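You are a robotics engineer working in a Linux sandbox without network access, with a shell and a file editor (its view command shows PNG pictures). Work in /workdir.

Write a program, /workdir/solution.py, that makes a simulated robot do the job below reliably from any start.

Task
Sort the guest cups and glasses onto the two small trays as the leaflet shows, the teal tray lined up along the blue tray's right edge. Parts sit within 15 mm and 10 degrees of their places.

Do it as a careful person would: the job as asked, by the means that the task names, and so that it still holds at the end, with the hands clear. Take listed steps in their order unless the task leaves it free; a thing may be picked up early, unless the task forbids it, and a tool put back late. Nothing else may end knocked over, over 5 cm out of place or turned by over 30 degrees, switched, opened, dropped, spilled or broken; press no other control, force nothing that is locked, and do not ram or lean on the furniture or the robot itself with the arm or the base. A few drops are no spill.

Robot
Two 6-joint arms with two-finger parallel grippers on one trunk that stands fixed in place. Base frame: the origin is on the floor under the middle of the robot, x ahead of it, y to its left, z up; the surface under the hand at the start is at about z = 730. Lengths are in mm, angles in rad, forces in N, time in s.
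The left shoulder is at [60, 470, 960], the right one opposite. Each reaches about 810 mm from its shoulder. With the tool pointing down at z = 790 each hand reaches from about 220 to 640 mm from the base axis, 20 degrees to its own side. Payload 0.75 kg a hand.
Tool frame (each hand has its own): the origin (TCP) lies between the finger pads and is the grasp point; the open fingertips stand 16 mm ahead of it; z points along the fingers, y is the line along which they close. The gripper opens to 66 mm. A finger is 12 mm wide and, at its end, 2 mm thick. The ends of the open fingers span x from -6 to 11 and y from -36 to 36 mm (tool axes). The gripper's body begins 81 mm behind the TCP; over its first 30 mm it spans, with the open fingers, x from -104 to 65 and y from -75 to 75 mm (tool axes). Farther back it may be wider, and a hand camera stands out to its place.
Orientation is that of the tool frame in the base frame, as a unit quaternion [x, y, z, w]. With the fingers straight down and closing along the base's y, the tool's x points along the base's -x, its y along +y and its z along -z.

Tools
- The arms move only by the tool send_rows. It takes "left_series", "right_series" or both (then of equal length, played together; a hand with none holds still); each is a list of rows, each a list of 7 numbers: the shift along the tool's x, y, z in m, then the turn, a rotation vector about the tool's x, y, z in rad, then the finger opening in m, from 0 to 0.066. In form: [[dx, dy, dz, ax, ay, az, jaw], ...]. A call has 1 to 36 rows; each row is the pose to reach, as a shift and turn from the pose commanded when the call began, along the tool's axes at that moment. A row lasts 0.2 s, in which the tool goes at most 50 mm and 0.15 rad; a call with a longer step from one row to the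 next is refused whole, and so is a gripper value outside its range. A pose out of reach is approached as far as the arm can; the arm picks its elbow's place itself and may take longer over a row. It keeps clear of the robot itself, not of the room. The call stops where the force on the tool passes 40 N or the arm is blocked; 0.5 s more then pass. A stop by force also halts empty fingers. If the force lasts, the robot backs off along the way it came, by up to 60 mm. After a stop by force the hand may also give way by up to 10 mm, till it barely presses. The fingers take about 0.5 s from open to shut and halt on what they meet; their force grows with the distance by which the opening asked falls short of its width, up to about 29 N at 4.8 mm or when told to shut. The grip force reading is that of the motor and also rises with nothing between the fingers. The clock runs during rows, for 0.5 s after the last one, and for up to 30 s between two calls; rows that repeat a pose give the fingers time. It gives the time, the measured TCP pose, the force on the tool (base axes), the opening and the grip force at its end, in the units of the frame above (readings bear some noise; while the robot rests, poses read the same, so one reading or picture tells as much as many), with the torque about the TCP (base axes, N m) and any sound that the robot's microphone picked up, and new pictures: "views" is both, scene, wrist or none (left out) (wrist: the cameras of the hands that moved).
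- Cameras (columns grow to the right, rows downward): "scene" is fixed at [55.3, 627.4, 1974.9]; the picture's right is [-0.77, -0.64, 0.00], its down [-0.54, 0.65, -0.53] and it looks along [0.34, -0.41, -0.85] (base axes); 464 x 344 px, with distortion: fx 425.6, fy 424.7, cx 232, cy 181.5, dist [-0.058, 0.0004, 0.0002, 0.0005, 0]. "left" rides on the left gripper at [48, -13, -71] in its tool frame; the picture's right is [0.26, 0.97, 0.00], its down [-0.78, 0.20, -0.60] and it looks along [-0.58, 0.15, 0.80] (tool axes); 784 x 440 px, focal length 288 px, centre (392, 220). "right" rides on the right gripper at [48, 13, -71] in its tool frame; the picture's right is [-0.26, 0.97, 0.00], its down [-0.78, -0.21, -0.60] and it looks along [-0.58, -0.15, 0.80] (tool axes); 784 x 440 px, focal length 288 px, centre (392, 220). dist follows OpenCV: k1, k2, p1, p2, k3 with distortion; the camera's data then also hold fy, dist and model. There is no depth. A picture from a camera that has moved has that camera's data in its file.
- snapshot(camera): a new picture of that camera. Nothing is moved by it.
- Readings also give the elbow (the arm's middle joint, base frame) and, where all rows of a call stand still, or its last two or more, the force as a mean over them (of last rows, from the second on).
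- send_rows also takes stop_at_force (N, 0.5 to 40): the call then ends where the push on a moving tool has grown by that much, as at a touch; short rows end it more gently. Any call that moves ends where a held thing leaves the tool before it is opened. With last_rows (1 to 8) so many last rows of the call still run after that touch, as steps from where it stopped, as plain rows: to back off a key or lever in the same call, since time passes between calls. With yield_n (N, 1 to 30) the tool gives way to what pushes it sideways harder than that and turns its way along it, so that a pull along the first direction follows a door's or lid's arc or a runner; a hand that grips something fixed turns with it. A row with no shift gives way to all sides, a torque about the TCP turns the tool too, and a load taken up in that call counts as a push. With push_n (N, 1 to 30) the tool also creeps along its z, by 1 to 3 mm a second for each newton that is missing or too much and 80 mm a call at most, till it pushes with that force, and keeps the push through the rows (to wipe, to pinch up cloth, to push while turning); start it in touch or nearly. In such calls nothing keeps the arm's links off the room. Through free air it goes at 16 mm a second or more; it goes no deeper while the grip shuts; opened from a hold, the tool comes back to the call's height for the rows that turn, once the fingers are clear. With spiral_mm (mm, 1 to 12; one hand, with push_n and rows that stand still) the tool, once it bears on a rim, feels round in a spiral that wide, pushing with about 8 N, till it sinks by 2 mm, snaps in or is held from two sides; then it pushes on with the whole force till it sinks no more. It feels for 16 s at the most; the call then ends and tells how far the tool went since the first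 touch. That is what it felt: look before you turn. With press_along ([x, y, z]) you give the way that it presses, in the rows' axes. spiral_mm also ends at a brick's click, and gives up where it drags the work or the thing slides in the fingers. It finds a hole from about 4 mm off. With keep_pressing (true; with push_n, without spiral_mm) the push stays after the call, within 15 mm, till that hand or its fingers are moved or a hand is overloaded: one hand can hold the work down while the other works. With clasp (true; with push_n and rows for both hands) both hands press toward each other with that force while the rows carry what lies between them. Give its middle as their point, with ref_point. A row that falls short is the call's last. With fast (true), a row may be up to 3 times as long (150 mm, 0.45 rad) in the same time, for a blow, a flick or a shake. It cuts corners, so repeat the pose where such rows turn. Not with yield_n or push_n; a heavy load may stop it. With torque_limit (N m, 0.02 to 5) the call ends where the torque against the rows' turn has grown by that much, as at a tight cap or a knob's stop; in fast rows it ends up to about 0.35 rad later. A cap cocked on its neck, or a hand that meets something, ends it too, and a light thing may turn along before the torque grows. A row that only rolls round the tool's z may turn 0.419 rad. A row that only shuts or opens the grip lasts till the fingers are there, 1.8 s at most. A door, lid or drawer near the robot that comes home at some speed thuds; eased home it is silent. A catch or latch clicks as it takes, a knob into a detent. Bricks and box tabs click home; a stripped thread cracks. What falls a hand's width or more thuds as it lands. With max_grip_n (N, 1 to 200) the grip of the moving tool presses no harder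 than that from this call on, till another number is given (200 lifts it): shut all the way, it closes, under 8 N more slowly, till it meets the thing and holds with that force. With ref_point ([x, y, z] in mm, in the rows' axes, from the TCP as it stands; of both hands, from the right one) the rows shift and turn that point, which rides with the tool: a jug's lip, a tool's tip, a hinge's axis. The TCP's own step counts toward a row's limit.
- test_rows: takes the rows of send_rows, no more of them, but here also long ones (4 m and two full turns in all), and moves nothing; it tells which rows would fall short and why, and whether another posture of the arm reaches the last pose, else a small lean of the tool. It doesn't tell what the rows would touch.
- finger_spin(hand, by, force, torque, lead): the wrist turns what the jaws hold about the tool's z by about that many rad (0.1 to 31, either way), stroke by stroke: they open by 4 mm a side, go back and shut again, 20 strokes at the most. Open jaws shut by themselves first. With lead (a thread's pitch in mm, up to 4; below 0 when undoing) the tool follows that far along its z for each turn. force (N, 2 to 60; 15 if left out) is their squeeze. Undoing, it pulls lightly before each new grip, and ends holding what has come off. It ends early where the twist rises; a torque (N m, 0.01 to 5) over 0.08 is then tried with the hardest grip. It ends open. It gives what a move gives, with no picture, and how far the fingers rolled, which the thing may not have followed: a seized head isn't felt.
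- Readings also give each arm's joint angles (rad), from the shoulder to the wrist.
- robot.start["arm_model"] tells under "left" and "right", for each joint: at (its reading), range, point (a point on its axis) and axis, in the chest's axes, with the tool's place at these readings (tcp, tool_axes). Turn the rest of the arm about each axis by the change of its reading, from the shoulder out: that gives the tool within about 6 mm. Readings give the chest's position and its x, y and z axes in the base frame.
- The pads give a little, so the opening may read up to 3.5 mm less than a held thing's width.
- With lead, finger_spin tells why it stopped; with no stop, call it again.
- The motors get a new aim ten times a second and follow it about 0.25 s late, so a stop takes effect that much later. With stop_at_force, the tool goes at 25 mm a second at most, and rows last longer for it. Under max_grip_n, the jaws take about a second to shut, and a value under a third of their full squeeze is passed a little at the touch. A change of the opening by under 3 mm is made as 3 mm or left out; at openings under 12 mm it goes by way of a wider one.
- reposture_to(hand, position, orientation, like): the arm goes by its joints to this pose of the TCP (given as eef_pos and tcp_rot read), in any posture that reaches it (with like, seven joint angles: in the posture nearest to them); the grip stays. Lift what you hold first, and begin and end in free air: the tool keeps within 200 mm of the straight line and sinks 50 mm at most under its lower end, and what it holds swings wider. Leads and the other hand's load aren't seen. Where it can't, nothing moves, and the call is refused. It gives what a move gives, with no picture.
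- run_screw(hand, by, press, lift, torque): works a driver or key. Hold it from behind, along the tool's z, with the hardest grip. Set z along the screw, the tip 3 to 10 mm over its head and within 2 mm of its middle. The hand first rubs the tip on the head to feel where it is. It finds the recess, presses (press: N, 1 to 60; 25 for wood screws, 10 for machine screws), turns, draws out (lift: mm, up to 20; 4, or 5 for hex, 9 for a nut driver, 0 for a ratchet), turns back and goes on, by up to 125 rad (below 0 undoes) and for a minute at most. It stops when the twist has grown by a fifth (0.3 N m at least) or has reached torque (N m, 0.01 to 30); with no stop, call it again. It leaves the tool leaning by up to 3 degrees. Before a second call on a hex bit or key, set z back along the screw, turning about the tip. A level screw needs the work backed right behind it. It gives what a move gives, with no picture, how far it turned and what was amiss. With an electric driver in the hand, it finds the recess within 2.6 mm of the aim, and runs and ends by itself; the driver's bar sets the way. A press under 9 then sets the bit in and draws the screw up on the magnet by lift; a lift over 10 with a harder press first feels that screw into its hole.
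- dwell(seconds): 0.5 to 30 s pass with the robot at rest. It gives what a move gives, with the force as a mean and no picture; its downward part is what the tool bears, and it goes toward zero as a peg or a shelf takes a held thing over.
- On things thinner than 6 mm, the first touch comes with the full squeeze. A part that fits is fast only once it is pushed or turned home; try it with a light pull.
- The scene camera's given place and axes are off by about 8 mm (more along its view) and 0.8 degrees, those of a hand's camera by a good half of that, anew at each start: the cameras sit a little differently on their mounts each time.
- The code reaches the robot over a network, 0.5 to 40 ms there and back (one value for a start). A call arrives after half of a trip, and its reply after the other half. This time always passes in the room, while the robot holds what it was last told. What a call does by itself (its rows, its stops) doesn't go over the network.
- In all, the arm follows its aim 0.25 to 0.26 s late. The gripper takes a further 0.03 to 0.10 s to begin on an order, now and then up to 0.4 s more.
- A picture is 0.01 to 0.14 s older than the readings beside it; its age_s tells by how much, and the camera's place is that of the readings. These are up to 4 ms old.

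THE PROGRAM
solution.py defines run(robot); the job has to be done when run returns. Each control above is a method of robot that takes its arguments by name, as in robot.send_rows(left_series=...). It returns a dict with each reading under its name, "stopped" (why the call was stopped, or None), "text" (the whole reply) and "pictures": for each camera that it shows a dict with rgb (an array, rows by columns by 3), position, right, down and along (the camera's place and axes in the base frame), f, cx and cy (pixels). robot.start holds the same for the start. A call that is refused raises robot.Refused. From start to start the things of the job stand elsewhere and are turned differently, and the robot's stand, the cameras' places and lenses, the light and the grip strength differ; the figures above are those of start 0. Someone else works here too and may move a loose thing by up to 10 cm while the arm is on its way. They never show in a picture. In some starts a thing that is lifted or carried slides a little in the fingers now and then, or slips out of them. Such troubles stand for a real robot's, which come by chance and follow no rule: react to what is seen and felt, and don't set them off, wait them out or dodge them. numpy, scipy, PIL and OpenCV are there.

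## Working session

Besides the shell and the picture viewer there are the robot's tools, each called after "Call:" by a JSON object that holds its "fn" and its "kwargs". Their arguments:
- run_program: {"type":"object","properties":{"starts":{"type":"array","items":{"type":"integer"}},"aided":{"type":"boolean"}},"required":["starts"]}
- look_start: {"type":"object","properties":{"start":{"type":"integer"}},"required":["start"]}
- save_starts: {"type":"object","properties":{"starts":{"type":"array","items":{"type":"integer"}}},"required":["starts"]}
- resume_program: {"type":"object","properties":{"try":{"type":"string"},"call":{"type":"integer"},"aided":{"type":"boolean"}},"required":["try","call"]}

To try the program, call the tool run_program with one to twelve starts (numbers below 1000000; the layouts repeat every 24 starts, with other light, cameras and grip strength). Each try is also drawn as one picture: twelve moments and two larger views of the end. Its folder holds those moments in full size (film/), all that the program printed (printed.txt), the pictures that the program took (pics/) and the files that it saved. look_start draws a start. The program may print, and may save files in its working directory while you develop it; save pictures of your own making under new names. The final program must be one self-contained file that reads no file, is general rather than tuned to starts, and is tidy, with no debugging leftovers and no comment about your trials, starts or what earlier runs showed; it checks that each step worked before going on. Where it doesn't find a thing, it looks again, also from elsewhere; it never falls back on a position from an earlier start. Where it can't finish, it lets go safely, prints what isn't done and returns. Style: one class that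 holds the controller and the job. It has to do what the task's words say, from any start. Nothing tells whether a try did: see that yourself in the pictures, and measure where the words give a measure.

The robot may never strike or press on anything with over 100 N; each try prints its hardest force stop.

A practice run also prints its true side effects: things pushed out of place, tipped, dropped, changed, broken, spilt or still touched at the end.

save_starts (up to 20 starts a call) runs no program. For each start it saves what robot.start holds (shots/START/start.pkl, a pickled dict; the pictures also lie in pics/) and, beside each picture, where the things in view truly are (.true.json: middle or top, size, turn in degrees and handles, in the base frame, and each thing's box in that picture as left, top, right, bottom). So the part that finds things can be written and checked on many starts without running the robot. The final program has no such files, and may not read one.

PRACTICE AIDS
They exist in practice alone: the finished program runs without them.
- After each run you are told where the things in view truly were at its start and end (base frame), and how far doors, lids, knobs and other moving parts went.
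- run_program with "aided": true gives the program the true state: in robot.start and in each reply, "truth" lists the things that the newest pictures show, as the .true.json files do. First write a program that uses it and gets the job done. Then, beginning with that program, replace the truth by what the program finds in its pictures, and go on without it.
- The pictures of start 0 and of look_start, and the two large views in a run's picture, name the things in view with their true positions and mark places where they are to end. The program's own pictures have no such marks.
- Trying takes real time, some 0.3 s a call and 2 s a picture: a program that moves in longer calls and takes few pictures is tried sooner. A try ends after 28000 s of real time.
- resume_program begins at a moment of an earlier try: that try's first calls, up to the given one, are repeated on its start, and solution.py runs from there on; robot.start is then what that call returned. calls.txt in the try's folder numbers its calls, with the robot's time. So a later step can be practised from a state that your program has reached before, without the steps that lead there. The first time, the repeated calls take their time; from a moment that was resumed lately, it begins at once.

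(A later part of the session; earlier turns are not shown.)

```bash
cd /workdir; cat src/a_head.py src/b_see.py
```

```text
"""Sort the guest cups and glasses onto the two trays as the leaflet shows.

The hands first survey the table, which also calibrates the arms against their own
pictures. The teal tray is then lined up with the blue one, and the vessels are moved one
by one in an order that leaves the fingers room. Units are mm, rad and N, in the base frame.
"""
import contextlib
import functools
import itertools
import math
from collections import Counter
from types import SimpleNamespace as Record

import cv2
import numpy as np
from scipy.linalg import block_diag
from scipy.ndimage import gaussian_filter1d
from scipy.optimize import linear_sum_assignment

# The things of the job.
TABLE_Z = 730.0
TRAY_SIZE, TRAY_CORNER, TRAY_LIP, TRAY_FLOOR = (255.0, 235.0), 22.0, 17.0, 4.0
SHAPES = {  # with the fingers' opening round the rim, and how far under the rim a fallen one is gripped
    "cup": Record(radius=28.0, foot=20.5, height=72.0, opening=66.0, waist=22.0),
    "tall": Record(radius=23.5, foot=19.5, height=100.0, opening=61.0, waist=40.0),
    "dimpled": Record(radius=26.5, foot=19.0, height=56.0, opening=66.0, waist=15.0),
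}
NAMES = {"cup": "cup", "tall": "tall glass", "dimpled": "dimpled glass", "tray": "tray"}
BOARD_LEAN, BOARD_SIZE = math.radians(10), (320.0, 420.0)
DRAWING_SIZE, DRAWING_HEIGHT, DRAWING_PITCH = (209.0, 192.0), 165.0, 196.0

# The leaflet: tray, kind and colour, and the place ahead and left of the tray's middle.
PLAN = [
    ("blue", "cup", "grey", 80, 74), ("blue", "cup", "green", 80, 0),
    ("blue", "cup", "black", 0, 74), ("blue", "cup", "blue", 0, 0),
    ("blue", "cup", "yellow", -80, 74), ("blue", "cup", "pink", -80, 0),
    ("blue", "tall", "clear", 80, -74), ("blue", "tall", "clear", 0, -74),
    ("blue", "tall", "clear", -80, -74),
    ("teal", "dimpled", "blue", 83, 0), ("teal", "dimpled", "blue", -83, 0),
    ("teal", "dimpled", "pink", 42, 74), ("teal", "dimpled", "pink", -42, -74),
    ("teal", "dimpled", "green", 42, -74), ("teal", "dimpled", "green", -42, 74),
    ("teal", "dimpled", "orange", 0, 0),
]
TRAY_PITCH = 241.0
PLACE_TOLERANCE, JOB_TOLERANCE = 9.0, 15.0
ROUNDS = 14

# Colours as log(R/G), log(B/G) and log(G), each relative to the table's white.
TRAY_HUES = {"blue": (-0.08, 0.24), "teal": (-0.41, 0.10)}
COLOURS = {
    "cup": {"grey": (-0.03, 0.06, -0.6), "green": (-0.32, -0.32, -0.6), "black": (0.04, -0.02, -1.9),
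            "blue": (-0.36, 0.57, -1.1), "yellow": (0.11, -0.72, -0.3), "pink": (0.33, -0.06, -0.75)},
    "tall": {"clear": (0.0, 0.0, -0.15)},
    "dimpled": {"blue": (-0.035, 0.023, -0.2), "pink": (0.03, 0.0, -0.2),
                "green": (-0.05, -0.06, -0.2), "orange": (0.08, -0.155, -0.2)},
}

# The hand, in tool axes. A finger's y counts outward from half the opening.
OPEN = 66.0
FINGER = [  # sections: z, least and most x, least and most y
    (16.5, -2.3, 8.1, 0.0, 2.8), (-22.0, -16.0, 15.5, 3.5, 19.0), (-35.0, -21.0, 22.0, 5.0, 24.0),
    (-45.0, -25.0, 31.0, 6.0, 27.0), (-56.0, -27.0, 29.0, 7.0, 27.0), (-72.0, -18.0, 22.0, 5.0, 27.0),
]
FINGER_EDGES = [  # the straight edges that the hand's camera sees against the room
    ((-2.33, 0.15, 15.0), (-20.72, 5.29, -35.0), 14),
    ((8.14, 2.76, 15.0), (15.54, 18.91, -22.0), 14),
    ((-1.0, 0.0, 16.32), (6.0, 0.09, 16.51), 4),
]
HAND_BOXES = [  # opposite corners: rail, wrist, top bracket, camera
    ((-33, -75, -102), (30, 75, -72)), ((-32, -32, -200), (28, 32, -102)),
    ((-104, -24, -136), (-33, 24, -88)), ((28, -28, -100), (65, 28, -62)),
]

# The arms.
JOINTS = [0, 1, 3, 4, 5, 6]
ARM_LENGTH, HAND_LENGTH = 606.0, 200.0
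LOWEST_UPPER_ARM = 0.165  # its slope a little before the shoulder's end stop
NEAREST_X = 262.0  # of an upright tool at the table's height; any nearer, the hand meets the robot's base
ERROR_SPREAD = np.array([0.015, 0.01, 0.015, 0.045, 0.035, 0.035,  # joint zeros
                         5.0, 3.0, 2.0, 0.01, 0.01,  # the shoulder's shift and tilt
                         0.003, 0.003])  # the camera's tilt
JOINT_SAG = np.array([0.0, 0.022, 0.009, 0.0, 0.001, 0.0])  # with the wrist 500 mm out
JOINT_FRICTION = np.array([0.0043, 0.0135, 0.0087, 0.001, 0.004, 0.003])
FAST, SLOW = 30.0, 8.0  # mm a row

# Where the left hand looks from: x, y, z, azimuth and tilt (degrees). The right one mirrors it.
SURVEY = [(310, 190, 1000, -45, 0), (310, 130, 910, -20, 10), (290, 370, 1000, -5, 0),
          (460, 400, 1000, 0, 0), (590, 390, 960, -5, 12), (660, 330, 915, -13, 35),
          (470, 220, 930, 10, 15),
          (540, 150, 920, -33, 30), (430, 170, 1020, -10, 0)]
TRAY_STATIONS = [(400, 170, 980, -10, 0), (330, 190, 980, -45, 0)]
AREA = (200.0, 860.0, -580.0, 580.0)  # the part of the table that is searched: x from, to, y from, to
RIGHT_LIMIT = -660.0  # for the hands; on the left, where other things stand, they keep close to the vessels
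LEAST_SUPPORT, CLEAR_SUPPORT = 0.3, 0.55  # shares of a thing's outline that show where it is thought to be
LEAST_MATCH = 0.36  # of a fallen vessel's outline with the directions of the edges seen

# Handling.
GRIPS = np.array([  # tilt in degrees, depth under the rim, how far toward the fingertips, cost
    (-15, 8, 1, 0.5), (0, 7, 0, 0.0), (12, 8, 1, 0.02), (22, 9, 2, 0.1), (31, 10, 3, 0.25), (39, 11, 4, 0.5),
    (45, 12, 4, 0.8), (50, 11, 6, 1.2), (54, 7, 9, 2.5), (58, 7, 17, 8.0),
])
GRIP_FORCE, PINCH_OPENING = 18.0, 36.0
HOVER, HEADROOM, LONGEST_SLIDE, CARRY_HEIGHT = 35.0, 15.0, 12.0, 120.0
REST = (290.0, 370.0, 1000.0)
TILTS, AZIMUTHS = np.radians(GRIPS[:, 0]), np.radians(np.arange(-80, 81, 10))
SLANTS = np.radians([35, 45, 55, 70, 80, 90, 105, 120, 135])  # of the fingers to a fallen vessel's axis
BLOCKED, STOPOVER_COST, MISHAP_COST = 1000.0, 3.0, 4.0


def rotation(vector):
    return cv2.Rodrigues(np.asarray(vector, float))[0]


def rotation_vector(matrix):
    return cv2.Rodrigues(np.ascontiguousarray(matrix[:3, :3]))[0].ravel()


def frame(position=(0, 0, 0), turn=(0, 0, 0)):
    """The 4x4 pose with this origin and rotation vector."""
    pose = np.eye(4)
    pose[:3, :3], pose[:3, 3] = rotation(turn), position
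    return pose


def nudged(pose, shift, turn=(0, 0, 0)):
    """The pose shifted, and turned about its own origin, in base axes."""
    pose = pose.copy()
    pose[:3, :3] = rotation(turn) @ pose[:3, :3]
    pose[:3, 3] += shift
    return pose


def tool_pose(position, azimuth, tilt):
    """Fingers tilted from straight down toward the azimuth, closing along a level line."""
    return frame(position, (0, 0, azimuth)) @ frame(turn=(0, math.pi - tilt, 0))


def grip_pose(site, azimuth, tilt):
    """The tool's pose round a vessel's rim."""
    depth, setback = (np.interp(tilt, TILTS, column) for column in GRIPS.T[1:3])
    point = site.state[:3] + (0, 0, site.shape.height - depth)
    return tool_pose(point, azimuth, tilt) @ frame((0, 0, -setback))


def waist_grips(shape):
    """The tool's poses round a vessel's body, in its frame, at all slants to either side."""
    point = (0, 0, shape.height - shape.waist)
    return np.array([tool_pose(point, 0, slant) @ frame((0, 0, -9)) for slant in np.r_[SLANTS, -SLANTS]])


def approach(site, azimuth, tilt):
    """A pose to look at a vessel from, steeper than its grip, and the pose high above that grip."""
    above = grip_pose(site, azimuth, tilt)
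    above[2, 3] = TABLE_Z + 145
    back = (HAND_LENGTH + 30) * math.sin(tilt) - HAND_LENGTH * math.sin(0.6 * tilt)
    position = above[:3, 3] - back * np.array([math.cos(azimuth), math.sin(azimuth), 0])
    return tool_pose(position, azimuth, 0.6 * tilt), above


def resting_pose(shape, spot, yaw, quarters):
    """A vessel's pose on the table with its middle over a spot, tipped toward the yaw by quarter turns."""
    lying = quarters % 2
    tipped = quarters * (math.atan2(shape.height, shape.radius - shape.foot) if lying else math.pi / 2)
    middle = (*spot[:2], TABLE_Z + (shape.radius + shape.foot if lying else shape.height) / 2)
    return frame(middle, (0, 0, yaw)) @ frame(turn=(0, tipped, 0)) @ frame((0, 0, -shape.height / 2))


def apply(pose, points):
    return np.asarray(points, float) @ pose[:3, :3].T + pose[:3, 3]


def ring(radius, z, count):
    angles = np.arange(count) * 2 * math.pi / count
    return np.column_stack([radius * np.cos(angles), radius * np.sin(angles), np.full(count, z)])


def hull(shape):
    """Points round a vessel's foot and rim that enclose it."""
    return np.vstack([ring(shape.foot + 2, -2, 16), ring(shape.radius + 2, shape.height + 2, 16)])


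def rounded_box(size, corner, z):
    """Points along a rounded rectangle, anticlockwise."""
    points = []
    inner = np.array(size) / 2 - corner
    signs = [(1, 1), (-1, 1), (-1, -1), (1, -1), (1, 1)]
    for k in range(4):
        angles = np.linspace(k, k + 1, 5) * math.pi / 2
        arc = corner * np.column_stack([np.cos(angles), np.sin(angles)])
        points += [inner * signs[k] + arc,
                   np.linspace(inner * signs[k], inner * signs[k + 1], 18)[1:-1] + arc[-1]]
    points = np.vstack(points)
    return np.column_stack([points, np.full(len(points), z)])


def loop(points):
    """A closed outline: its points, their tangents and their inward directions."""
    return np.array([points, np.roll(points, -1, 0) - np.roll(points, 1, 0), points.mean(0) - points])


def silhouette(shape, eye):
    """The outlines that bound a vessel for an eye in its own frame: at its rim, its sides and, last, its foot."""
    taper = (shape.radius - shape.foot) / shape.height
    facing = (shape.foot + taper * eye[2]) / max(math.hypot(*eye[:2]), 1e-6)
    bearing = math.atan2(eye[1], eye[0])
    far = np.cos(np.arange(48) * math.pi / 24 - bearing) < facing
    parts = [loop(ring(shape.radius, shape.height - 0.5, 48))[:, far == (eye[2] > shape.height)]]
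    for side in (-1, 1) if abs(facing) < 0.9 else ():
        angle = bearing + side * math.acos(facing)
        radial = np.array([math.cos(angle), math.sin(angle), 0])
        heights = np.linspace(0.2, 0.92, 8)[:, None] * shape.height
        points = radial * (shape.foot + taper * heights) + heights * (0, 0, 1)
        parts.append(np.broadcast_arrays(points, radial * taper + (0, 0, 1), -radial))
    return [*parts, loop(ring(shape.foot, 0, 48))[:, far == (eye[2] < 0)]]


def sample(image, pixels, mode=cv2.INTER_LINEAR):
    """The image's values at a 2-d array of pixel positions; zero outside it."""
    return cv2.remap(image, np.clip(pixels, -9, 9999).astype(np.float32), None, mode)


def unknowns(value, spread, **fields):
    """A record whose state is estimated from pictures, starting at a guess."""
    value = np.array(value, float)
    return Record(state=value, guess=value.copy(), firmness=np.diag(np.power(spread, -2.0)), **fields)


def standing(position, yaw, spread, yaw_spread, **fields):
    """A thing that stands upright. Its state is the middle of its foot and its rotation vector."""
    return unknowns((*position, 0, 0, yaw), (spread, spread, 1e-3, 1e-5, 1e-5, yaw_spread), **fields)


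def pose_of(thing):
    return frame(thing.state[:3], thing.state[3:])


class GuestSetSorter:
    """The controller of the two arms and their cameras, and the job."""

    def __init__(self, robot):
        self.robot = robot
        self.reply = robot.start
        self.arms = [self._new_arm("left", 1), self._new_arm("right", -1)]
        self.trays = {}
        self.vessels = []
        self.fallen = []
        self.board = None
        self.clutter = None
        self.left_limit = AREA[3]
        self.slides = 0
        self.mishaps = []

    # ---------------------------------------------------------------- the arms' geometry

    def _new_arm(self, name, side):
        model = self.robot.start["arm_model"][name]
        chest = np.array(self.robot.start["chest position"])
        home = frame(chest + model["tcp"])
        home[:3, :3] = rotation(rotation_vector(np.transpose(model["tool_axes"])))
        axes = np.array(model["axis"])[JOINTS]
        arm = unknowns(np.zeros(len(ERROR_SPREAD)), ERROR_SPREAD, name=name, side=side, home=home,
                       axes=axes / np.linalg.norm(axes, axis=1, keepdims=True),
                       points=chest + np.array(model["point"])[JOINTS],
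                       zero=np.array(model["at"])[JOINTS], range=np.array(model["range"])[JOINTS].T,
                       lag=np.zeros(6), jaw=OPEN, held=None,
                       offset=np.zeros(3), white=None)
        arm.shoulder = arm.points[1]
        arm.command = self._reading(arm).pose
        picture = self.robot.start["pictures"][name]
        camera = frame(picture["position"])
        axes = np.column_stack([picture["right"], picture["down"], picture["along"]])
        camera[:3, :3] = rotation(rotation_vector(axes))
        arm.mount = np.linalg.inv(arm.command) @ camera
        return arm

    def _reading(self, arm):
        x, y, z, w = self.reply[arm.name + "_tcp_rot"]
        sine = math.hypot(x, y, z)
        turn = np.array([x, y, z]) * 2 * math.atan2(sine, w) / max(sine, 1e-9)
        return Record(pose=frame(self.reply[arm.name + "_eef_pos"], turn),
                      joints=np.array(self.reply[arm.name + "_joint angles"])[JOINTS],
                      width=self.reply[arm.name + "_gripper_width"])

    @staticmethod
    def _chain(arm, joints):
        """The tool's pose by the arm's model, with a point and the axis of each joint."""
        pose, points, axes = np.eye(4), [], []
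        for point, axis, angle in zip(arm.points, arm.axes, joints - arm.zero):
            points.append(apply(pose, point))
            axes.append(pose[:3, :3] @ axis)
            step = frame(turn=axis * angle)
            step[:3, 3] = point - step[:3, :3] @ point
            pose = pose @ step
        return pose @ arm.home, np.array(points), np.array(axes)

    @staticmethod
    def _stand(arm, errors):
        """How the whole arm stands off its drawn place."""
        return frame(arm.shoulder + errors[6:9], (*errors[9:11], 0)) @ frame(-arm.shoulder)

    def _true_pose(self, arm, reading, errors):
        """Where the tool is for a reading, given the arm's errors."""
        bent = self._chain(arm, reading.joints + errors[:6])[0]
        straight = self._chain(arm, reading.joints)[0]
        return self._stand(arm, errors) @ bent @ np.linalg.inv(straight) @ reading.pose

    def _tool(self, arm):
        return nudged(self._true_pose(arm, self._reading(arm), arm.state), arm.offset)

    def _joints_for(self, arm, pose, joints):
        """The joint readings, near the given ones, at which the tool truly has this pose."""
        goal = np.linalg.inv(self._stand(arm, arm.state)) @ nudged(pose, -arm.offset)
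        joints = joints + arm.state[:6]
        for _ in range(20):
            now, points, axes = self._chain(arm, joints)
            miss = np.r_[goal[:3, 3] - now[:3, 3], 200 * rotation_vector(goal @ np.linalg.inv(now))]
            if np.abs(miss).max() < 0.05:
                return joints - arm.state[:6]
            slope = np.vstack([np.cross(axes, now[:3, 3] - points).T, 200 * axes.T])
< truncated lines 320-592 >
... views, name):
        step = 5.0
        grid = self._grid(step, TABLE_Z + TRAY_LIP)
        like = self._hue_map(views, grid, TRAY_HUES[name]).astype(np.float32)
        offsets = np.dstack(np.mgrid[-44:45, -44:45]) * step
        best = (-np.inf,)
        for yaw in np.radians(np.arange(-42, 43, 3)):
            outside = (np.abs(offsets @ rotation((0, 0, yaw))[:2, :2]) - np.divide(TRAY_SIZE, 2)).max(2)
            kernel = np.where(outside < 0, 1.0, -1.0 * (outside < 30))
            score = cv2.filter2D(like, -1, kernel / (outside < 0).sum(), borderType=cv2.BORDER_CONSTANT)
            peak = np.unravel_index(score.argmax(), score.shape)
            best = max(best, (score[peak], *grid[peak][:2], yaw))
        hues = np.tile(TRAY_HUES[name], (len(rounded_box(TRAY_SIZE, TRAY_CORNER, 0)), 1))
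        return standing((*best[1:3], TABLE_Z), best[3], 30, 0.1, kind="tray", colour=name, hues=hues)

    def _find_board(self, views):
        """The leaflet's board, by the two trays drawn on it."""
        x, y, yaw = (a.ravel() for a in np.meshgrid(np.arange(660, 920, 15), np.arange(-240, 300, 15),
                                                    np.radians([-12, -6, 0, 6, 12])))
        score = 0.0
        for side, name in ((1, "blue"), (-1, "teal")):
            for margin, sign in ((-24, 1), (24, -1)):
                spots = apply(self._drawing(side), rounded_box(np.add(DRAWING_SIZE, margin), 25, 0)[::5])
                cos, sin = np.cos(yaw)[:, None], np.sin(yaw)[:, None]
                points = np.dstack([x[:, None] + cos * spots[:, 0] - sin * spots[:, 1],
                                    y[:, None] + sin * spots[:, 0] + cos * spots[:, 1],
                                    TABLE_Z + spots[:, 2] + 0 * cos])
                score = score + sign * self._hue_map(views, points, TRAY_HUES[name]).mean(1)
        best = np.argmax(score)
        hues = np.repeat([TRAY_HUES["blue"], TRAY_HUES["teal"]], len(rounded_box(DRAWING_SIZE, 25, 0)), 0)
        return standing((x[best], y[best], TABLE_Z), yaw[best], 30, 0.1, kind="board", hues=hues)

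    def _rim_map(self, views, kind):
        """For each spot of the table, how well the views show such a vessel's rim above it."""
        step, shape = 2.0, SHAPES[kind]
        grid = self._grid(step, TABLE_Z + shape.height + 1)
        total, weight = 0.0, 0.15
        for view in views:
            pixels, depth = self._project(view, grid)
            shade = view.rgb.min(2) if kind == "cup" else view.rgb.mean(2)
            plane = sample(np.log(cv2.GaussianBlur(shade, (0, 0), 0.7) + 20), pixels)
            seen = sample(view.open, pixels) * (depth > 25).astype(np.float32)
            hits, tries = np.zeros_like(plane), np.zeros_like(plane)

            def moved(image, offset):
                return cv2.warpAffine(image, np.float32([[1, 0, -offset[1] / step], [0, 1, -offset[0] / step]]),
                                      image.shape[::-1])

            for direction in ring(1.0, 0.0, 24)[:12, :2]:
                before, beyond = moved(plane, -3.5 * direction), moved(plane, 3.5 * direction)
                for side in (1, -1):
                    rise = side * (beyond - before) / 2 if kind == "cup" else np.minimum(before, beyond) - plane
                    offset = side * direction * (shape.radius - 1)
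                    hits += moved(np.clip(rise / 0.1, 0, 1) * seen, offset)
                    tries += moved(seen, offset)
            worth = self._worth(view, grid) * (tries / 24) ** 2
            total = total + worth * cv2.dilate(hits / np.maximum(tries, 8), np.ones((2, 2), np.uint8), anchor=(0, 0))
            weight = weight + worth
        return grid[..., :2] + step / 2, total / weight

    def _new_vessel(self, kind, spot, colour=None):
        """A vessel that stands about there, on the table or on a tray."""
        on_tray = self._off_trays((*spot[:2], 0)) < 0
        return standing((*spot[:2], TABLE_Z + TRAY_FLOOR * on_tray), 0, 4, 1e-5,
                        kind=kind, shape=SHAPES[kind], colour=colour, on_tray=on_tray)

    def _colour_of(self, views, vessel):
        """A vessel's colour against the table's; for a glass, the tint seen through both walls."""
        shape, pose, samples = vessel.shape, pose_of(vessel), []
        cup = vessel.kind == "cup"
        inner = np.vstack([ring(shape.foot * 0.6, shape.height * h, 8) for h in (0.2, 0.35, 0.5, 0.65)])
        outer = np.vstack([ring(shape.radius + r, 0, 24) for r in (15, 30)])
        for view in views:
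            found = []
            for points, but in ((apply(pose, inner), vessel), (apply(pose, outer), None)):
                eye = view.pose[:3, 3]
                ground = eye + (points - eye) * ((TABLE_Z - eye[2]) / np.minimum(points[:, 2:] - eye[2], -1))
                seen = self._unhidden(view, points if cup and but else ground, but, tuple(SHAPES))
                colours = sample(view.colour, self._project(view, points)[0][None])[0][seen]
                if not (cup and but):
                    colours = colours[(np.abs(colours[:, :2]).max(1) < 0.2) & self._unclipped(colours, view.arm.white)]
                found.append(np.median(colours, axis=0) if len(colours) >= 8 else None)
            if found[0] is not None and found[1] is not None:
                samples.append(found[0] - found[1])
        return np.median(samples, axis=0) if samples else None

    def _candidates(self, views, kind):
        """The spots where a vessel of this kind seems to stand, fitted and rated."""
        spots, score = self._rim_map(views, kind)
        found = []
        for _ in range(sum(row[1] == kind for row in PLAN) + 4):
            for vessel in self.vessels + found:
                score[np.linalg.norm(spots - vessel.state[:2], axis=2) < 35] = 0
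            peak = np.unravel_index(score.argmax(), score.shape)
            if score[peak] < 0.2:
                break
            vessel = self._new_vessel(kind, spots[peak])
            self._adjust(views, [vessel], (8, 5, 3))
            vessel.rating = (score[peak] + self._support(views, vessel)[0]) / 2 - 0.15 * (kind == "cup")
            found.append(vessel)
        return found

    def _missing(self, kind):
        """The leaflet's colours for a kind of vessel that no vessel has been given yet."""
        named = Counter(vessel.colour for vessel in self.vessels if vessel.kind == kind)
        return list((Counter(row[2] for row in PLAN if row[1] == kind) - named).elements())

    def _add_vessels(self, views):
        """Add the best-rated candidates that leave each other room, up to as many as the leaflet has."""
        wanted = {kind: len(self._missing(kind)) - sum(v.kind == kind and not v.colour for v in self.vessels)
                  for kind in SHAPES}
        candidates = [vessel for kind in SHAPES if wanted[kind] for vessel in self._candidates(views, kind)]
        for vessel in sorted(candidates, key=lambda vessel: -vessel.rating):
            clear = all(math.dist(vessel.state[:2], other.state[:2]) > 42 for other in self.vessels)
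            if wanted[vessel.kind] and clear and vessel.rating > LEAST_SUPPORT:
                wanted[vessel.kind] -= 1
                self.vessels.append(vessel)

    def _find_vessels(self, views, expected):
        """Confirm the expected vessels and search for the rest. A new glass, which has little colour
        to tell it by, has to show clearly once the views have been fitted to all vessels."""
        def confirmed():
            return [vessel for vessel in self.vessels if self._support(views, vessel)[0]
                    > (LEAST_SUPPORT if vessel.colour or vessel.kind == "cup" else CLEAR_SUPPORT)]

        self.vessels = expected
        for vessel in expected:
            self._adjust(views, [vessel], (8, 5, 3))
        for _ in range(2):
            self.vessels = confirmed()
            self._add_vessels(views)
            self._adjust(views, [*self.trays.values(), *self.vessels], (5, 3, 3), views + self.arms)
        self.vessels = confirmed()

    def _name_colours(self, views, expected):
        """Share out the missing colours among the new vessels; drop those that match none.

        A tray drowns the tint of a glass on it, so that one is named after the nearest expected glass."""
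        for kind, references in COLOURS.items():
            names = self._missing(kind)
            vessels = [vessel for vessel in self.vessels if vessel.kind == kind and not vessel.colour]
            scale = (0.3, 0.3, 1.2) if kind == "cup" else (0.05, 0.06, 1.0)
            misfit = np.zeros((len(vessels), len(names)))
            for row, vessel in zip(misfit, vessels):
                colour = None if vessel.on_tray and kind != "cup" else self._colour_of(views, vessel)
                for column, name in enumerate(names):
                    distances = [math.dist(other.state[:2], vessel.state[:2]) for other in expected
                                 if (other.kind, other.colour) == (kind, name)]
                    row[column] = (min([*distances, 450]) / 500 if colour is None else
                                   np.linalg.norm((colour - references[name]) / scale))
            for row, column in zip(*linear_sum_assignment(misfit ** 2)):
                if misfit[row, column] < 1.3:
                    vessels[row].colour = names[column]
        self.vessels = [vessel for vessel in self.vessels if vessel.colour]

    # ---------------------------------------------------------------- finding fallen vessels

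    def _add_grain(self, view):
        """Give a view the direction of its edges whatever their contrast, as vectors at twice the angle.

        The trays and the standing vessels are masked out."""
        tray = np.vstack([rounded_box(TRAY_SIZE, TRAY_CORNER, z) for z in (0, TRAY_LIP)])
        self._hide(view, [apply(pose_of(thing), tray if thing.kind == "tray" else hull(thing.shape))
                          for thing in [*self.trays.values(), *self.vessels]], view.pose)
        down, right = np.gradient(cv2.GaussianBlur(np.log(view.rgb + 20), (0, 0), 0.8), axis=(0, 1))
        terms = np.stack([right ** 2 - down ** 2, 2 * right * down, right ** 2 + down ** 2], axis=-1).sum(2)
        terms = cv2.GaussianBlur(terms, (0, 0), 1.0)
        view.grain = terms[..., :2] * (view.open / (terms[..., 2] + 2 * np.median(terms[..., 2])))[..., None]

    def _clutter_map(self, views):
        """For each spot of the table, how many edges the views show at the height of a lying vessel's middle."""
        grid = self._grid(6.0, TABLE_Z + 23)
        total, weight = 0.0, 0.3
        for view in views:
            pixels, depth = self._project(view, grid)
            edges = cv2.blur(np.clip(2 * np.linalg.norm(view.grain, axis=2) - 0.6, 0, 1), (7, 7))
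            worth = self._worth(view, grid) * (depth > 25)
            total, weight = total + worth * sample(edges, pixels), weight + worth * sample(view.open, pixels)
        return grid, total / weight * (self._off_trays(grid) > 18)

    def _match(self, views, shape, pose, reach, step):
        """How well a vessel's silhouette runs along the edges seen, at best, and the shifted pose that gives that."""
        steps = np.arange(-reach, reach + 1, step)
        shifts = np.stack(np.meshgrid(steps, steps, 0), axis=-1).reshape(-1, 3)
        total, weight = 0.0, 0.3
        for view in views:
            local, tangents, inward = np.hstack(silhouette(shape, apply(np.linalg.inv(pose), view.pose[:3, 3])))
            points = apply(pose, local)
            right, down = self._normals(view, points, tangents @ pose[:3, :3].T, inward @ pose[:3, :3].T)[1].T
            grain = np.column_stack([right ** 2 - down ** 2, 2 * right * down])
            pixels = self._project(view, points + shifts[:, None])[0]
            worth = self._worth(view, points.mean(0))
            total = total + worth * np.tensordot(sample(view.grain, pixels), grain) / len(points)
            weight = weight + worth * sample(view.open, pixels).mean(1) ** 0.7
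        scores = total / weight
        return scores.max(), nudged(pose, shifts[scores.argmax()])

    def _fit_fallen(self, views, kind, spot):
        """The vessel of this kind near a spot, standing, lying or inverted, that matches the views best."""
        shape, fits = SHAPES[kind], []
        views = [view for view in views if self._unhidden(view, spot + ring(40, 0, 12)).any()]
        postures = [(0, 0), (0, 2), *((yaw, 1) for yaw in np.radians(np.arange(0, 360, 10)))]
        rough = [self._match(views, shape, resting_pose(shape, spot, *posture), 54, 3) for posture in postures]
        for _, pose in sorted(rough, key=lambda fit: -fit[0])[:5]:
            middle = apply(pose, (0, 0, shape.height / 2))
            fits += [self._match(views, shape, frame(middle, (0, 0, turn)) @ frame(-middle) @ pose, 4, 1)
                     for turn in np.radians([-4, -2, 0, 2, 4])]
        rating, pose = max(fits, key=lambda fit: fit[0])
        posts = [Record(state=apply(pose, (0, 0, share * shape.height)),
                        shape=Record(radius=shape.radius + 3, height=shape.radius)) for share in (0.15, 0.5, 0.85)]
        return Record(kind=kind, colour="fallen", shape=shape, rating=rating, posts=posts,
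                      state=np.r_[pose[:3, 3], rotation_vector(pose)])

    def _find_fallen(self, views):
        """Look for the missing vessels wherever something shows that was not there at first."""
        wanted, candidates = {kind: len(self._missing(kind)) for kind in SHAPES}, []
        self.fallen = []
        if self.clutter is not None and not any(wanted.values()):
            return
        for view in views:
            self._add_grain(view)
        spots, clutter = self._clutter_map(views)
        if self.clutter is None:
            self.clutter = cv2.dilate(clutter, np.ones((3, 3), np.uint8))
            for vessel in self.vessels:
                self.clutter[np.linalg.norm(spots[..., :2] - vessel.state[:2], axis=2) < 60] = 0
        news = cv2.GaussianBlur(np.maximum(clutter - self.clutter, 0), (0, 0), 2) * (spots[..., 0] > NEAREST_X - 20)
        for _ in range(2 * sum(wanted.values()) + 2):
            peak = np.unravel_index(news.argmax(), news.shape)
            candidates += [self._fit_fallen(views, kind, spots[peak]) for kind in SHAPES if wanted[kind]]
            news[np.linalg.norm(spots - spots[peak], axis=2) < 55] = 0
        for vessel in sorted(candidates, key=lambda vessel: -vessel.rating):
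            middle = vessel.posts[1].state
            clear = all(math.dist(middle[:2], other.state[:2]) > 35 for other in self._obstacles())
            if wanted[vessel.kind] and clear and self._off_trays(middle) > 10 and vessel.rating > LEAST_MATCH:
                wanted[vessel.kind] -= 1
                self.fallen.append(vessel)
        self.fallen = [vessel for vessel in self.fallen if pose_of(vessel)[2, 2] < 0.5]
```

```bash
cd /workdir; sed -n 315,330p src/a_head.py; sed -n 1,272p src/b_see.py
```

```text
            now, points, axes = self._chain(arm, joints)
            miss = np.r_[goal[:3, 3] - now[:3, 3], 200 * rotation_vector(goal @ np.linalg.inv(now))]
            if np.abs(miss).max() < 0.05:
                return joints - arm.state[:6]
            slope = np.vstack([np.cross(axes, now[:3, 3] - points).T, 200 * axes.T])
            step = np.linalg.solve(slope.T @ slope + 20 * np.eye(6), slope.T @ miss)
            joints = joints + step / max(1.0, np.abs(step).max() / 0.3)
        raise RuntimeError(f"{pose[:3, 3].round()} is beyond the {arm.name} arm's reach")

    # ---------------------------------------------------------------- pictures

    def _new_view(self, arm):
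        """A hand's latest picture; its state is what the camera lies off the calibrated arm."""
        picture = self.reply["pictures"][arm.name]
        rgb = picture["rgb"].astype(np.float32)
        log = np.log(cv2.GaussianBlur(rgb, (0, 0), 1.0) + 6)
        colour = np.dstack([log[..., 0] - log[..., 1], log[..., 2] - log[..., 1], log[..., 1]])
        inside_border = np.pad(np.ones(np.subtract(rgb.shape[:2], 10), np.float32), 5)
        view = unknowns(np.zeros(6), [1.2] * 3 + [0.004] * 3, arm=arm, rgb=rgb, colour=colour,
                        focal=picture["f"], centre=np.array([picture["cx"], picture["cy"]]),
                        reading=self._reading(arm), held=arm.held, open=inside_border)
        if arm.white is not None:
            self._prepare(view)
        return view

    def _prepare(self, view):
        """Take out the camera's colour cast, and mark what the hand itself hides."""
        view.colour[..., :2] -= view.arm.white
        view.pose = self._camera(view, view.arm.state)
        self._hide(view, [np.vstack(pair) for sections in self._finger_sections(view.reading.width)
                          for pair in zip(sections, sections[1:])], view.arm.mount)

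    def _hide(self, view, parts, camera):
        """Mask convex parts out of a view. Their points and the camera's pose are given in the same frame."""
        hidden = np.zeros(view.open.shape, np.uint8)
        for part in parts:
            pixels = self._project(view, part, camera)[0]
            cv2.fillConvexPoly(hidden, cv2.convexHull(pixels.round().astype(np.int32)), 1)
        view.open *= 1 - cv2.dilate(hidden, np.ones((9, 9), np.uint8))

    @staticmethod
    def _finger_sections(opening):
        return [[np.array([(x, side * (opening / 2 + y), z) for x in xs for y in ys])
                 for z, xs, ys in ((s[0], s[1:3], s[3:5]) for s in FINGER)] for side in (-1, 1)]

    def _camera(self, view, errors):
        tool = self._true_pose(view.arm, view.reading, errors)
        pose = tool @ frame(turn=(*errors[11:13], 0)) @ view.arm.mount
        return nudged(pose, view.state[:3], view.state[3:])

    @staticmethod
    def _project(view, points, pose=None):
        """Pixels and depths of points."""
        pose = view.pose if pose is None else pose
        local = (points - pose[:3, 3]) @ pose[:3, :3]
        depth = np.maximum(local[..., 2], 3.0)
        return view.focal * local[..., :2] / depth[..., None] + view.centre, depth

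    def _normals(self, view, points, tangents, inward, pose=None):
        """Pixels of outline points, their outward normals in the picture, and their depths."""
        pixels, depth = self._project(view, points, pose)
        along = self._project(view, points + 0.01 * tangents, pose)[0] - pixels
        normals = along[:, ::-1] * [1, -1] / (np.linalg.norm(along, axis=1, keepdims=True) + 1e-9)
        inside = self._project(view, points + 0.01 * inward, pose)[0] - pixels
        normals[(normals * inside).sum(1) > 0] *= -1
        return pixels, normals, depth

    @staticmethod
    def _profiles(image, pixels, normals, reach):
        """Cuts across an outline, in half steps of the normals, with a margin for filters."""
        steps = np.arange(-reach - 4, reach + 4.1, 0.5)
        line = pixels[:, None] + normals[:, None] * steps[:, None]
        aside = (normals[:, ::-1] * [1, -1])[:, None]
        return sum(sample(image, line + k * aside, cv2.INTER_CUBIC) for k in (-1, 0, 1)) / 3

    @staticmethod
    def _peaks(response, reach, least):
        """Offset of the strongest response along each cut, and whether it is a real peak."""
        response = response[:, 8:-8]
        steps = np.arange(-reach, reach + 0.1, 0.5)
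        best = np.argmax(response * (1 - 0.4 * (steps / reach) ** 2), axis=1).clip(1, len(steps) - 2)
        a, b, c = (response[np.arange(len(best)), best + k] for k in (-1, 0, 1))
        offsets = steps[best] + np.clip(0.25 * (a - c) / np.minimum(a - 2 * b + c, -1e-6), -0.5, 0.5)
        return offsets, (b > least) & (b >= a) & (b >= c)

    def _slopes(self, view, points, normals, pose):
        """How fast each point's pixel moves along its normal as the point moves in space."""
        pixels, depth = self._project(view, points, pose)
        rows = np.column_stack([normals * view.focal, -(normals * (pixels - view.centre)).sum(1)])
        return pixels, rows / depth[:, None] @ pose[:3, :3].T

    @staticmethod
    def _unclipped(colours, white=0.0):
        """Which of these colours have no channel so bright that the camera clips it."""
        return colours[:, 2] + np.maximum((colours[:, :2] + white).max(1), 0) < math.log(250)

    def _calibrate_camera(self, arm, views):
        """Find the camera's place on the hand from the fingers' edges, and the table's white."""
        view = views[0]
        backdrop = np.percentile([v.rgb.max(2) for v in views], 80, axis=0).astype(np.float32)
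        points, tangents = [], []
        for side in ((1, -1, 1), (1, 1, 1)):
            for start, end, count in FINGER_EDGES:
                line = np.linspace(start, end, count + 2)[1:-1] + (0, view.reading.width / 2, 0)
                points.append(line * side)
                tangents.append(np.tile(np.subtract(end, start) * side, (count, 1)))
        points, tangents = np.vstack(points), np.vstack(tangents)
        inward = np.sign(points[:, 1:2]) * (0, view.reading.width / 2 + 5, 0) + (3, 0, -5) - points
        state, prior = np.zeros(6), np.diag((0.3 / np.array([4.0] * 3 + [0.006] * 3)) ** 2)
        for reach in (40, 25, 10, 5, 3):
            pose = nudged(arm.mount, state[:3], state[3:])
            pixels, normals, _ = self._normals(view, points, tangents, inward, pose)
            cuts = np.maximum(self._profiles(backdrop, pixels, normals, reach), 40)
            offsets, good = self._peaks(gaussian_filter1d(cuts, 2, axis=1, order=1), reach, 6)
            good &= pixels[:, 1] < backdrop.shape[0] - 10
            seen = pixels + normals * offsets[:, None]
            for _ in range(4):
                pose = nudged(arm.mount, state[:3], state[3:])
                pixels, slopes = self._slopes(view, points, normals, pose)
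                miss = ((pixels - seen) * normals).sum(1)
                rows = -np.hstack([slopes, np.cross(points - pose[:3, 3], slopes)])
                weighted = rows.T * good / (1 + (4 * miss / reach) ** 2)
                state -= np.linalg.solve(weighted @ rows + prior, weighted @ miss + prior @ state)
        if (good & (np.abs(miss) < 1)).sum() < 0.5 * len(points):
            raise RuntimeError(f"the {arm.name} camera does not show the fingers clearly")
        arm.mount = nudged(arm.mount, state[:3], state[3:])
        colours = np.vstack([v.colour[:150:4, ::4].reshape(-1, 3) for v in views])
        colours = colours[self._unclipped(colours)]
        arm.white = np.median(colours[colours[:, 2] >= np.median(colours[:, 2]), :2], axis=0)
        for view in views:
            self._prepare(view)

    # ---------------------------------------------------------------- fitting outlines

    @staticmethod
    def _likeness(colour, hue):
        return np.exp(-((colour[..., :2] - hue) ** 2).sum(-1) / (2 * 0.1 ** 2))

    def _outline(self, thing, eye):
        """Points of a thing's outline in its own frame, their tangents and inward directions."""
        if thing.kind == "tray":
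            return loop(rounded_box(TRAY_SIZE, TRAY_CORNER, TRAY_LIP))
        if thing.kind == "board":
            flat = rounded_box(DRAWING_SIZE, 25.0, 0.0)
            return np.hstack([loop(apply(self._drawing(side), flat)) for side in (1, -1)])
        if thing.kind == "cup":
            return np.hstack(silhouette(thing.shape, apply(np.linalg.inv(pose_of(thing)), eye))[:-1])
        return loop(ring(thing.shape.radius - 1, thing.shape.height, 40))

    @staticmethod
    def _drawing(side):
        """The frame, on the leaflet's board, of the blue (1) or teal (-1) tray's drawing."""
        return (frame(turn=(0, BOARD_LEAN - math.pi / 2, 0))
                @ frame((DRAWING_HEIGHT, side * DRAWING_PITCH / 2, 0)))

    def _unhidden(self, view, points, but=None, kinds=("cup",)):
        """Which points the camera sees past the hand and past vessels of these kinds."""
        pixels, depth = self._project(view, points)
        seen = (depth > 25) & (sample(view.open, pixels[None])[0] > 0.99)
        eye = view.pose[:3, 3]
        rays = points - eye
        for other in self.vessels:
            if other is but or other is view.held or other.kind not in kinds:
                continue
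            top = other.state[2] + other.shape.height
            first = np.clip((top - eye[2]) / np.minimum(rays[:, 2], -1e-6), 0, 1)
            nearest = rays[:, :2] @ (other.state[:2] - eye[:2]) / ((rays[:, :2] ** 2).sum(1) + 1e-9)
            passing = eye + rays * np.clip(nearest, first, 1)[:, None]
            gap = np.linalg.norm(passing[:, :2] - other.state[:2], axis=1)
            seen &= (gap > other.shape.radius + 1) | (passing[:, 2] > top + 1)
        return seen

    def _edges(self, view, thing, reach):
        """Search a picture across a thing's expected outline; None if little of it is in view."""
        local, tangents, inward = self._outline(thing, view.pose[:3, 3])
        pose = pose_of(thing)
        points = apply(pose, local)
        seen = self._unhidden(view, points, thing)
        if seen.sum() < 8:
            return None
        pixels, normals, depth = self._normals(view, points[seen], tangents[seen] @ pose[:3, :3].T,
                                               inward[seen] @ pose[:3, :3].T)
        scale = np.maximum(1.0, 0.5 * view.focal / depth)[:, None]
        cuts = np.log(np.maximum(self._profiles(view.rgb, pixels, normals * scale, reach), 0) + 20)
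        if thing.kind in ("tall", "dimpled"):
            response = 19 * gaussian_filter1d(cuts.mean(2), 2.5, axis=1, order=2)
        else:
            red, green, blue = np.moveaxis(5 * gaussian_filter1d(cuts, 2, axis=1, order=1), 2, 0)
            response = np.sqrt(0.15 * green ** 2 + 4 * (red - green) ** 2 + 4 * (blue - green) ** 2)
        if thing.kind in ("tray", "board"):
            colours = self._profiles(view.colour, pixels, normals * scale, reach)
            like = self._likeness(colours, thing.hues[seen, None])
            response *= np.clip(2.5 * (np.roll(like, 6, 1) - np.roll(like, -6, 1)), 0, 1)
        response *= self._profiles(view.open, pixels, normals * scale, reach) > 0.5
        offsets, good = self._peaks(response, reach, 0.08)
        return Record(view=view, thing=thing, local=local[seen][good], normals=(normals / scale)[good],
                      pixels=(pixels + normals * scale * offsets[:, None])[good],
                      count=int(seen.sum()), share=seen.mean(), hits=int((good & (np.abs(offsets) < 1.2)).sum()))

    def _adjust(self, views, things, reaches, loose=()):
        """Fit the things' places to the edges seen, and with them any loose views and arms."""
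        blocks = [*things, *loose]
        ends = np.cumsum([len(block.state) for block in blocks])
        slots = {id(block): np.arange(end - len(block.state), end) for block, end in zip(blocks, ends)}
        guess = np.concatenate([block.guess for block in blocks])
        firmness = block_diag(*(block.firmness for block in blocks))
        for reach in reaches:
            found = [self._edges(view, thing, reach) for view in views for thing in things]
            links = {id(view): self._error_effects(view) for view in views if id(view.arm) in slots}
            for _ in range(3):
                state = np.concatenate([block.state for block in blocks])
                matrix, vector = firmness.copy(), firmness @ (state - guess)
                for edges in filter(None, found):
                    view, pose = edges.view, pose_of(edges.thing)
                    points = apply(pose, edges.local)
                    pixels, slopes = self._slopes(view, points, edges.normals, view.pose)
                    miss = ((pixels - edges.pixels) * edges.normals).sum(1)
                    by_view = -np.hstack([slopes, np.cross(points - view.pose[:3, 3], slopes)])
                    rows = {id(edges.thing): np.hstack([slopes, np.cross(points - pose[:3, 3], slopes)])}
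                    if id(view) in slots:
                        rows[id(view)] = by_view
                    if id(view) in links:
                        rows[id(view.arm)] = by_view @ links[id(view)]
                    rows, columns = np.hstack([*rows.values()]), np.concatenate([slots[key] for key in rows])
                    weighted = rows.T / (1 + (4 * miss / reach) ** 2) / max(1.0, reach / 4) ** 2
                    matrix[np.ix_(columns, columns)] += weighted @ rows
                    vector[columns] += weighted @ miss
                state -= np.linalg.solve(matrix, vector)
                for block in blocks:
                    block.state = state[slots[id(block)]]
                for view in views:
                    if id(view) in slots:
                        view.pose = self._camera(view, view.arm.state)

    def _error_effects(self, view):
        """How each of its arm's errors shifts and turns a view's camera."""
        columns = []
        for step in np.diag(ERROR_SPREAD / 10):
            pose = self._camera(view, view.arm.state + step)
            turn = rotation_vector(pose @ np.linalg.inv(view.pose))
            columns.append(np.r_[pose[:3, 3] - view.pose[:3, 3], turn] / step.sum())
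        return np.transpose(columns)

    @staticmethod
    def _worth(view, points):
        """How well a view resolves level detail at these points, from 0 to 1."""
        rays = points - view.pose[:3, 3]
        depth = np.maximum(rays @ view.pose[:3, 2], 25.0)
        steepness = -rays[..., 2] / np.linalg.norm(rays, axis=-1)
        return np.clip(view.focal / depth * steepness / 0.7, 0, 1) ** 2

    def _support(self, views, thing):
        """The share of a thing's outline that shows where it is expected, and how well it is seen."""
        hits, seen = 0.0, 1e-6
        for edges in filter(None, (self._edges(view, thing, 3) for view in views)):
            top = thing.state[2] + (thing.shape.height if thing.kind in SHAPES else TRAY_LIP)
            worth = edges.share * self._worth(edges.view, np.array([*thing.state[:2], top]))
            hits, seen = hits + worth * edges.hits / edges.count, seen + worth
        return hits / seen, seen

    # ---------------------------------------------------------------- finding things

    @staticmethod
    def _grid(step, z):
        x, y = np.meshgrid(np.arange(AREA[0], AREA[1], step), np.arange(AREA[2], AREA[3], step), indexing="ij")
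        return np.dstack([x, y, np.full_like(x, z)])

    def _hue_map(self, views, points, hue):
        """How much these points have a hue, as a mean over the views that show them."""
        total, count = 0.0, 1e-3
        for view in views:
            pixels, depth = self._project(view, points)
            seen = sample(view.open, pixels) * (depth > 25)
            total = total + seen * self._likeness(sample(view.colour, pixels), hue)
            count = count + seen
        return total / count

    def _find_tray(self, views, name):
        step = 5.0
        grid = self._grid(step, TABLE_Z + TRAY_LIP)
        like = self._hue_map(views, grid, TRAY_HUES[name]).astype(np.float32)
```

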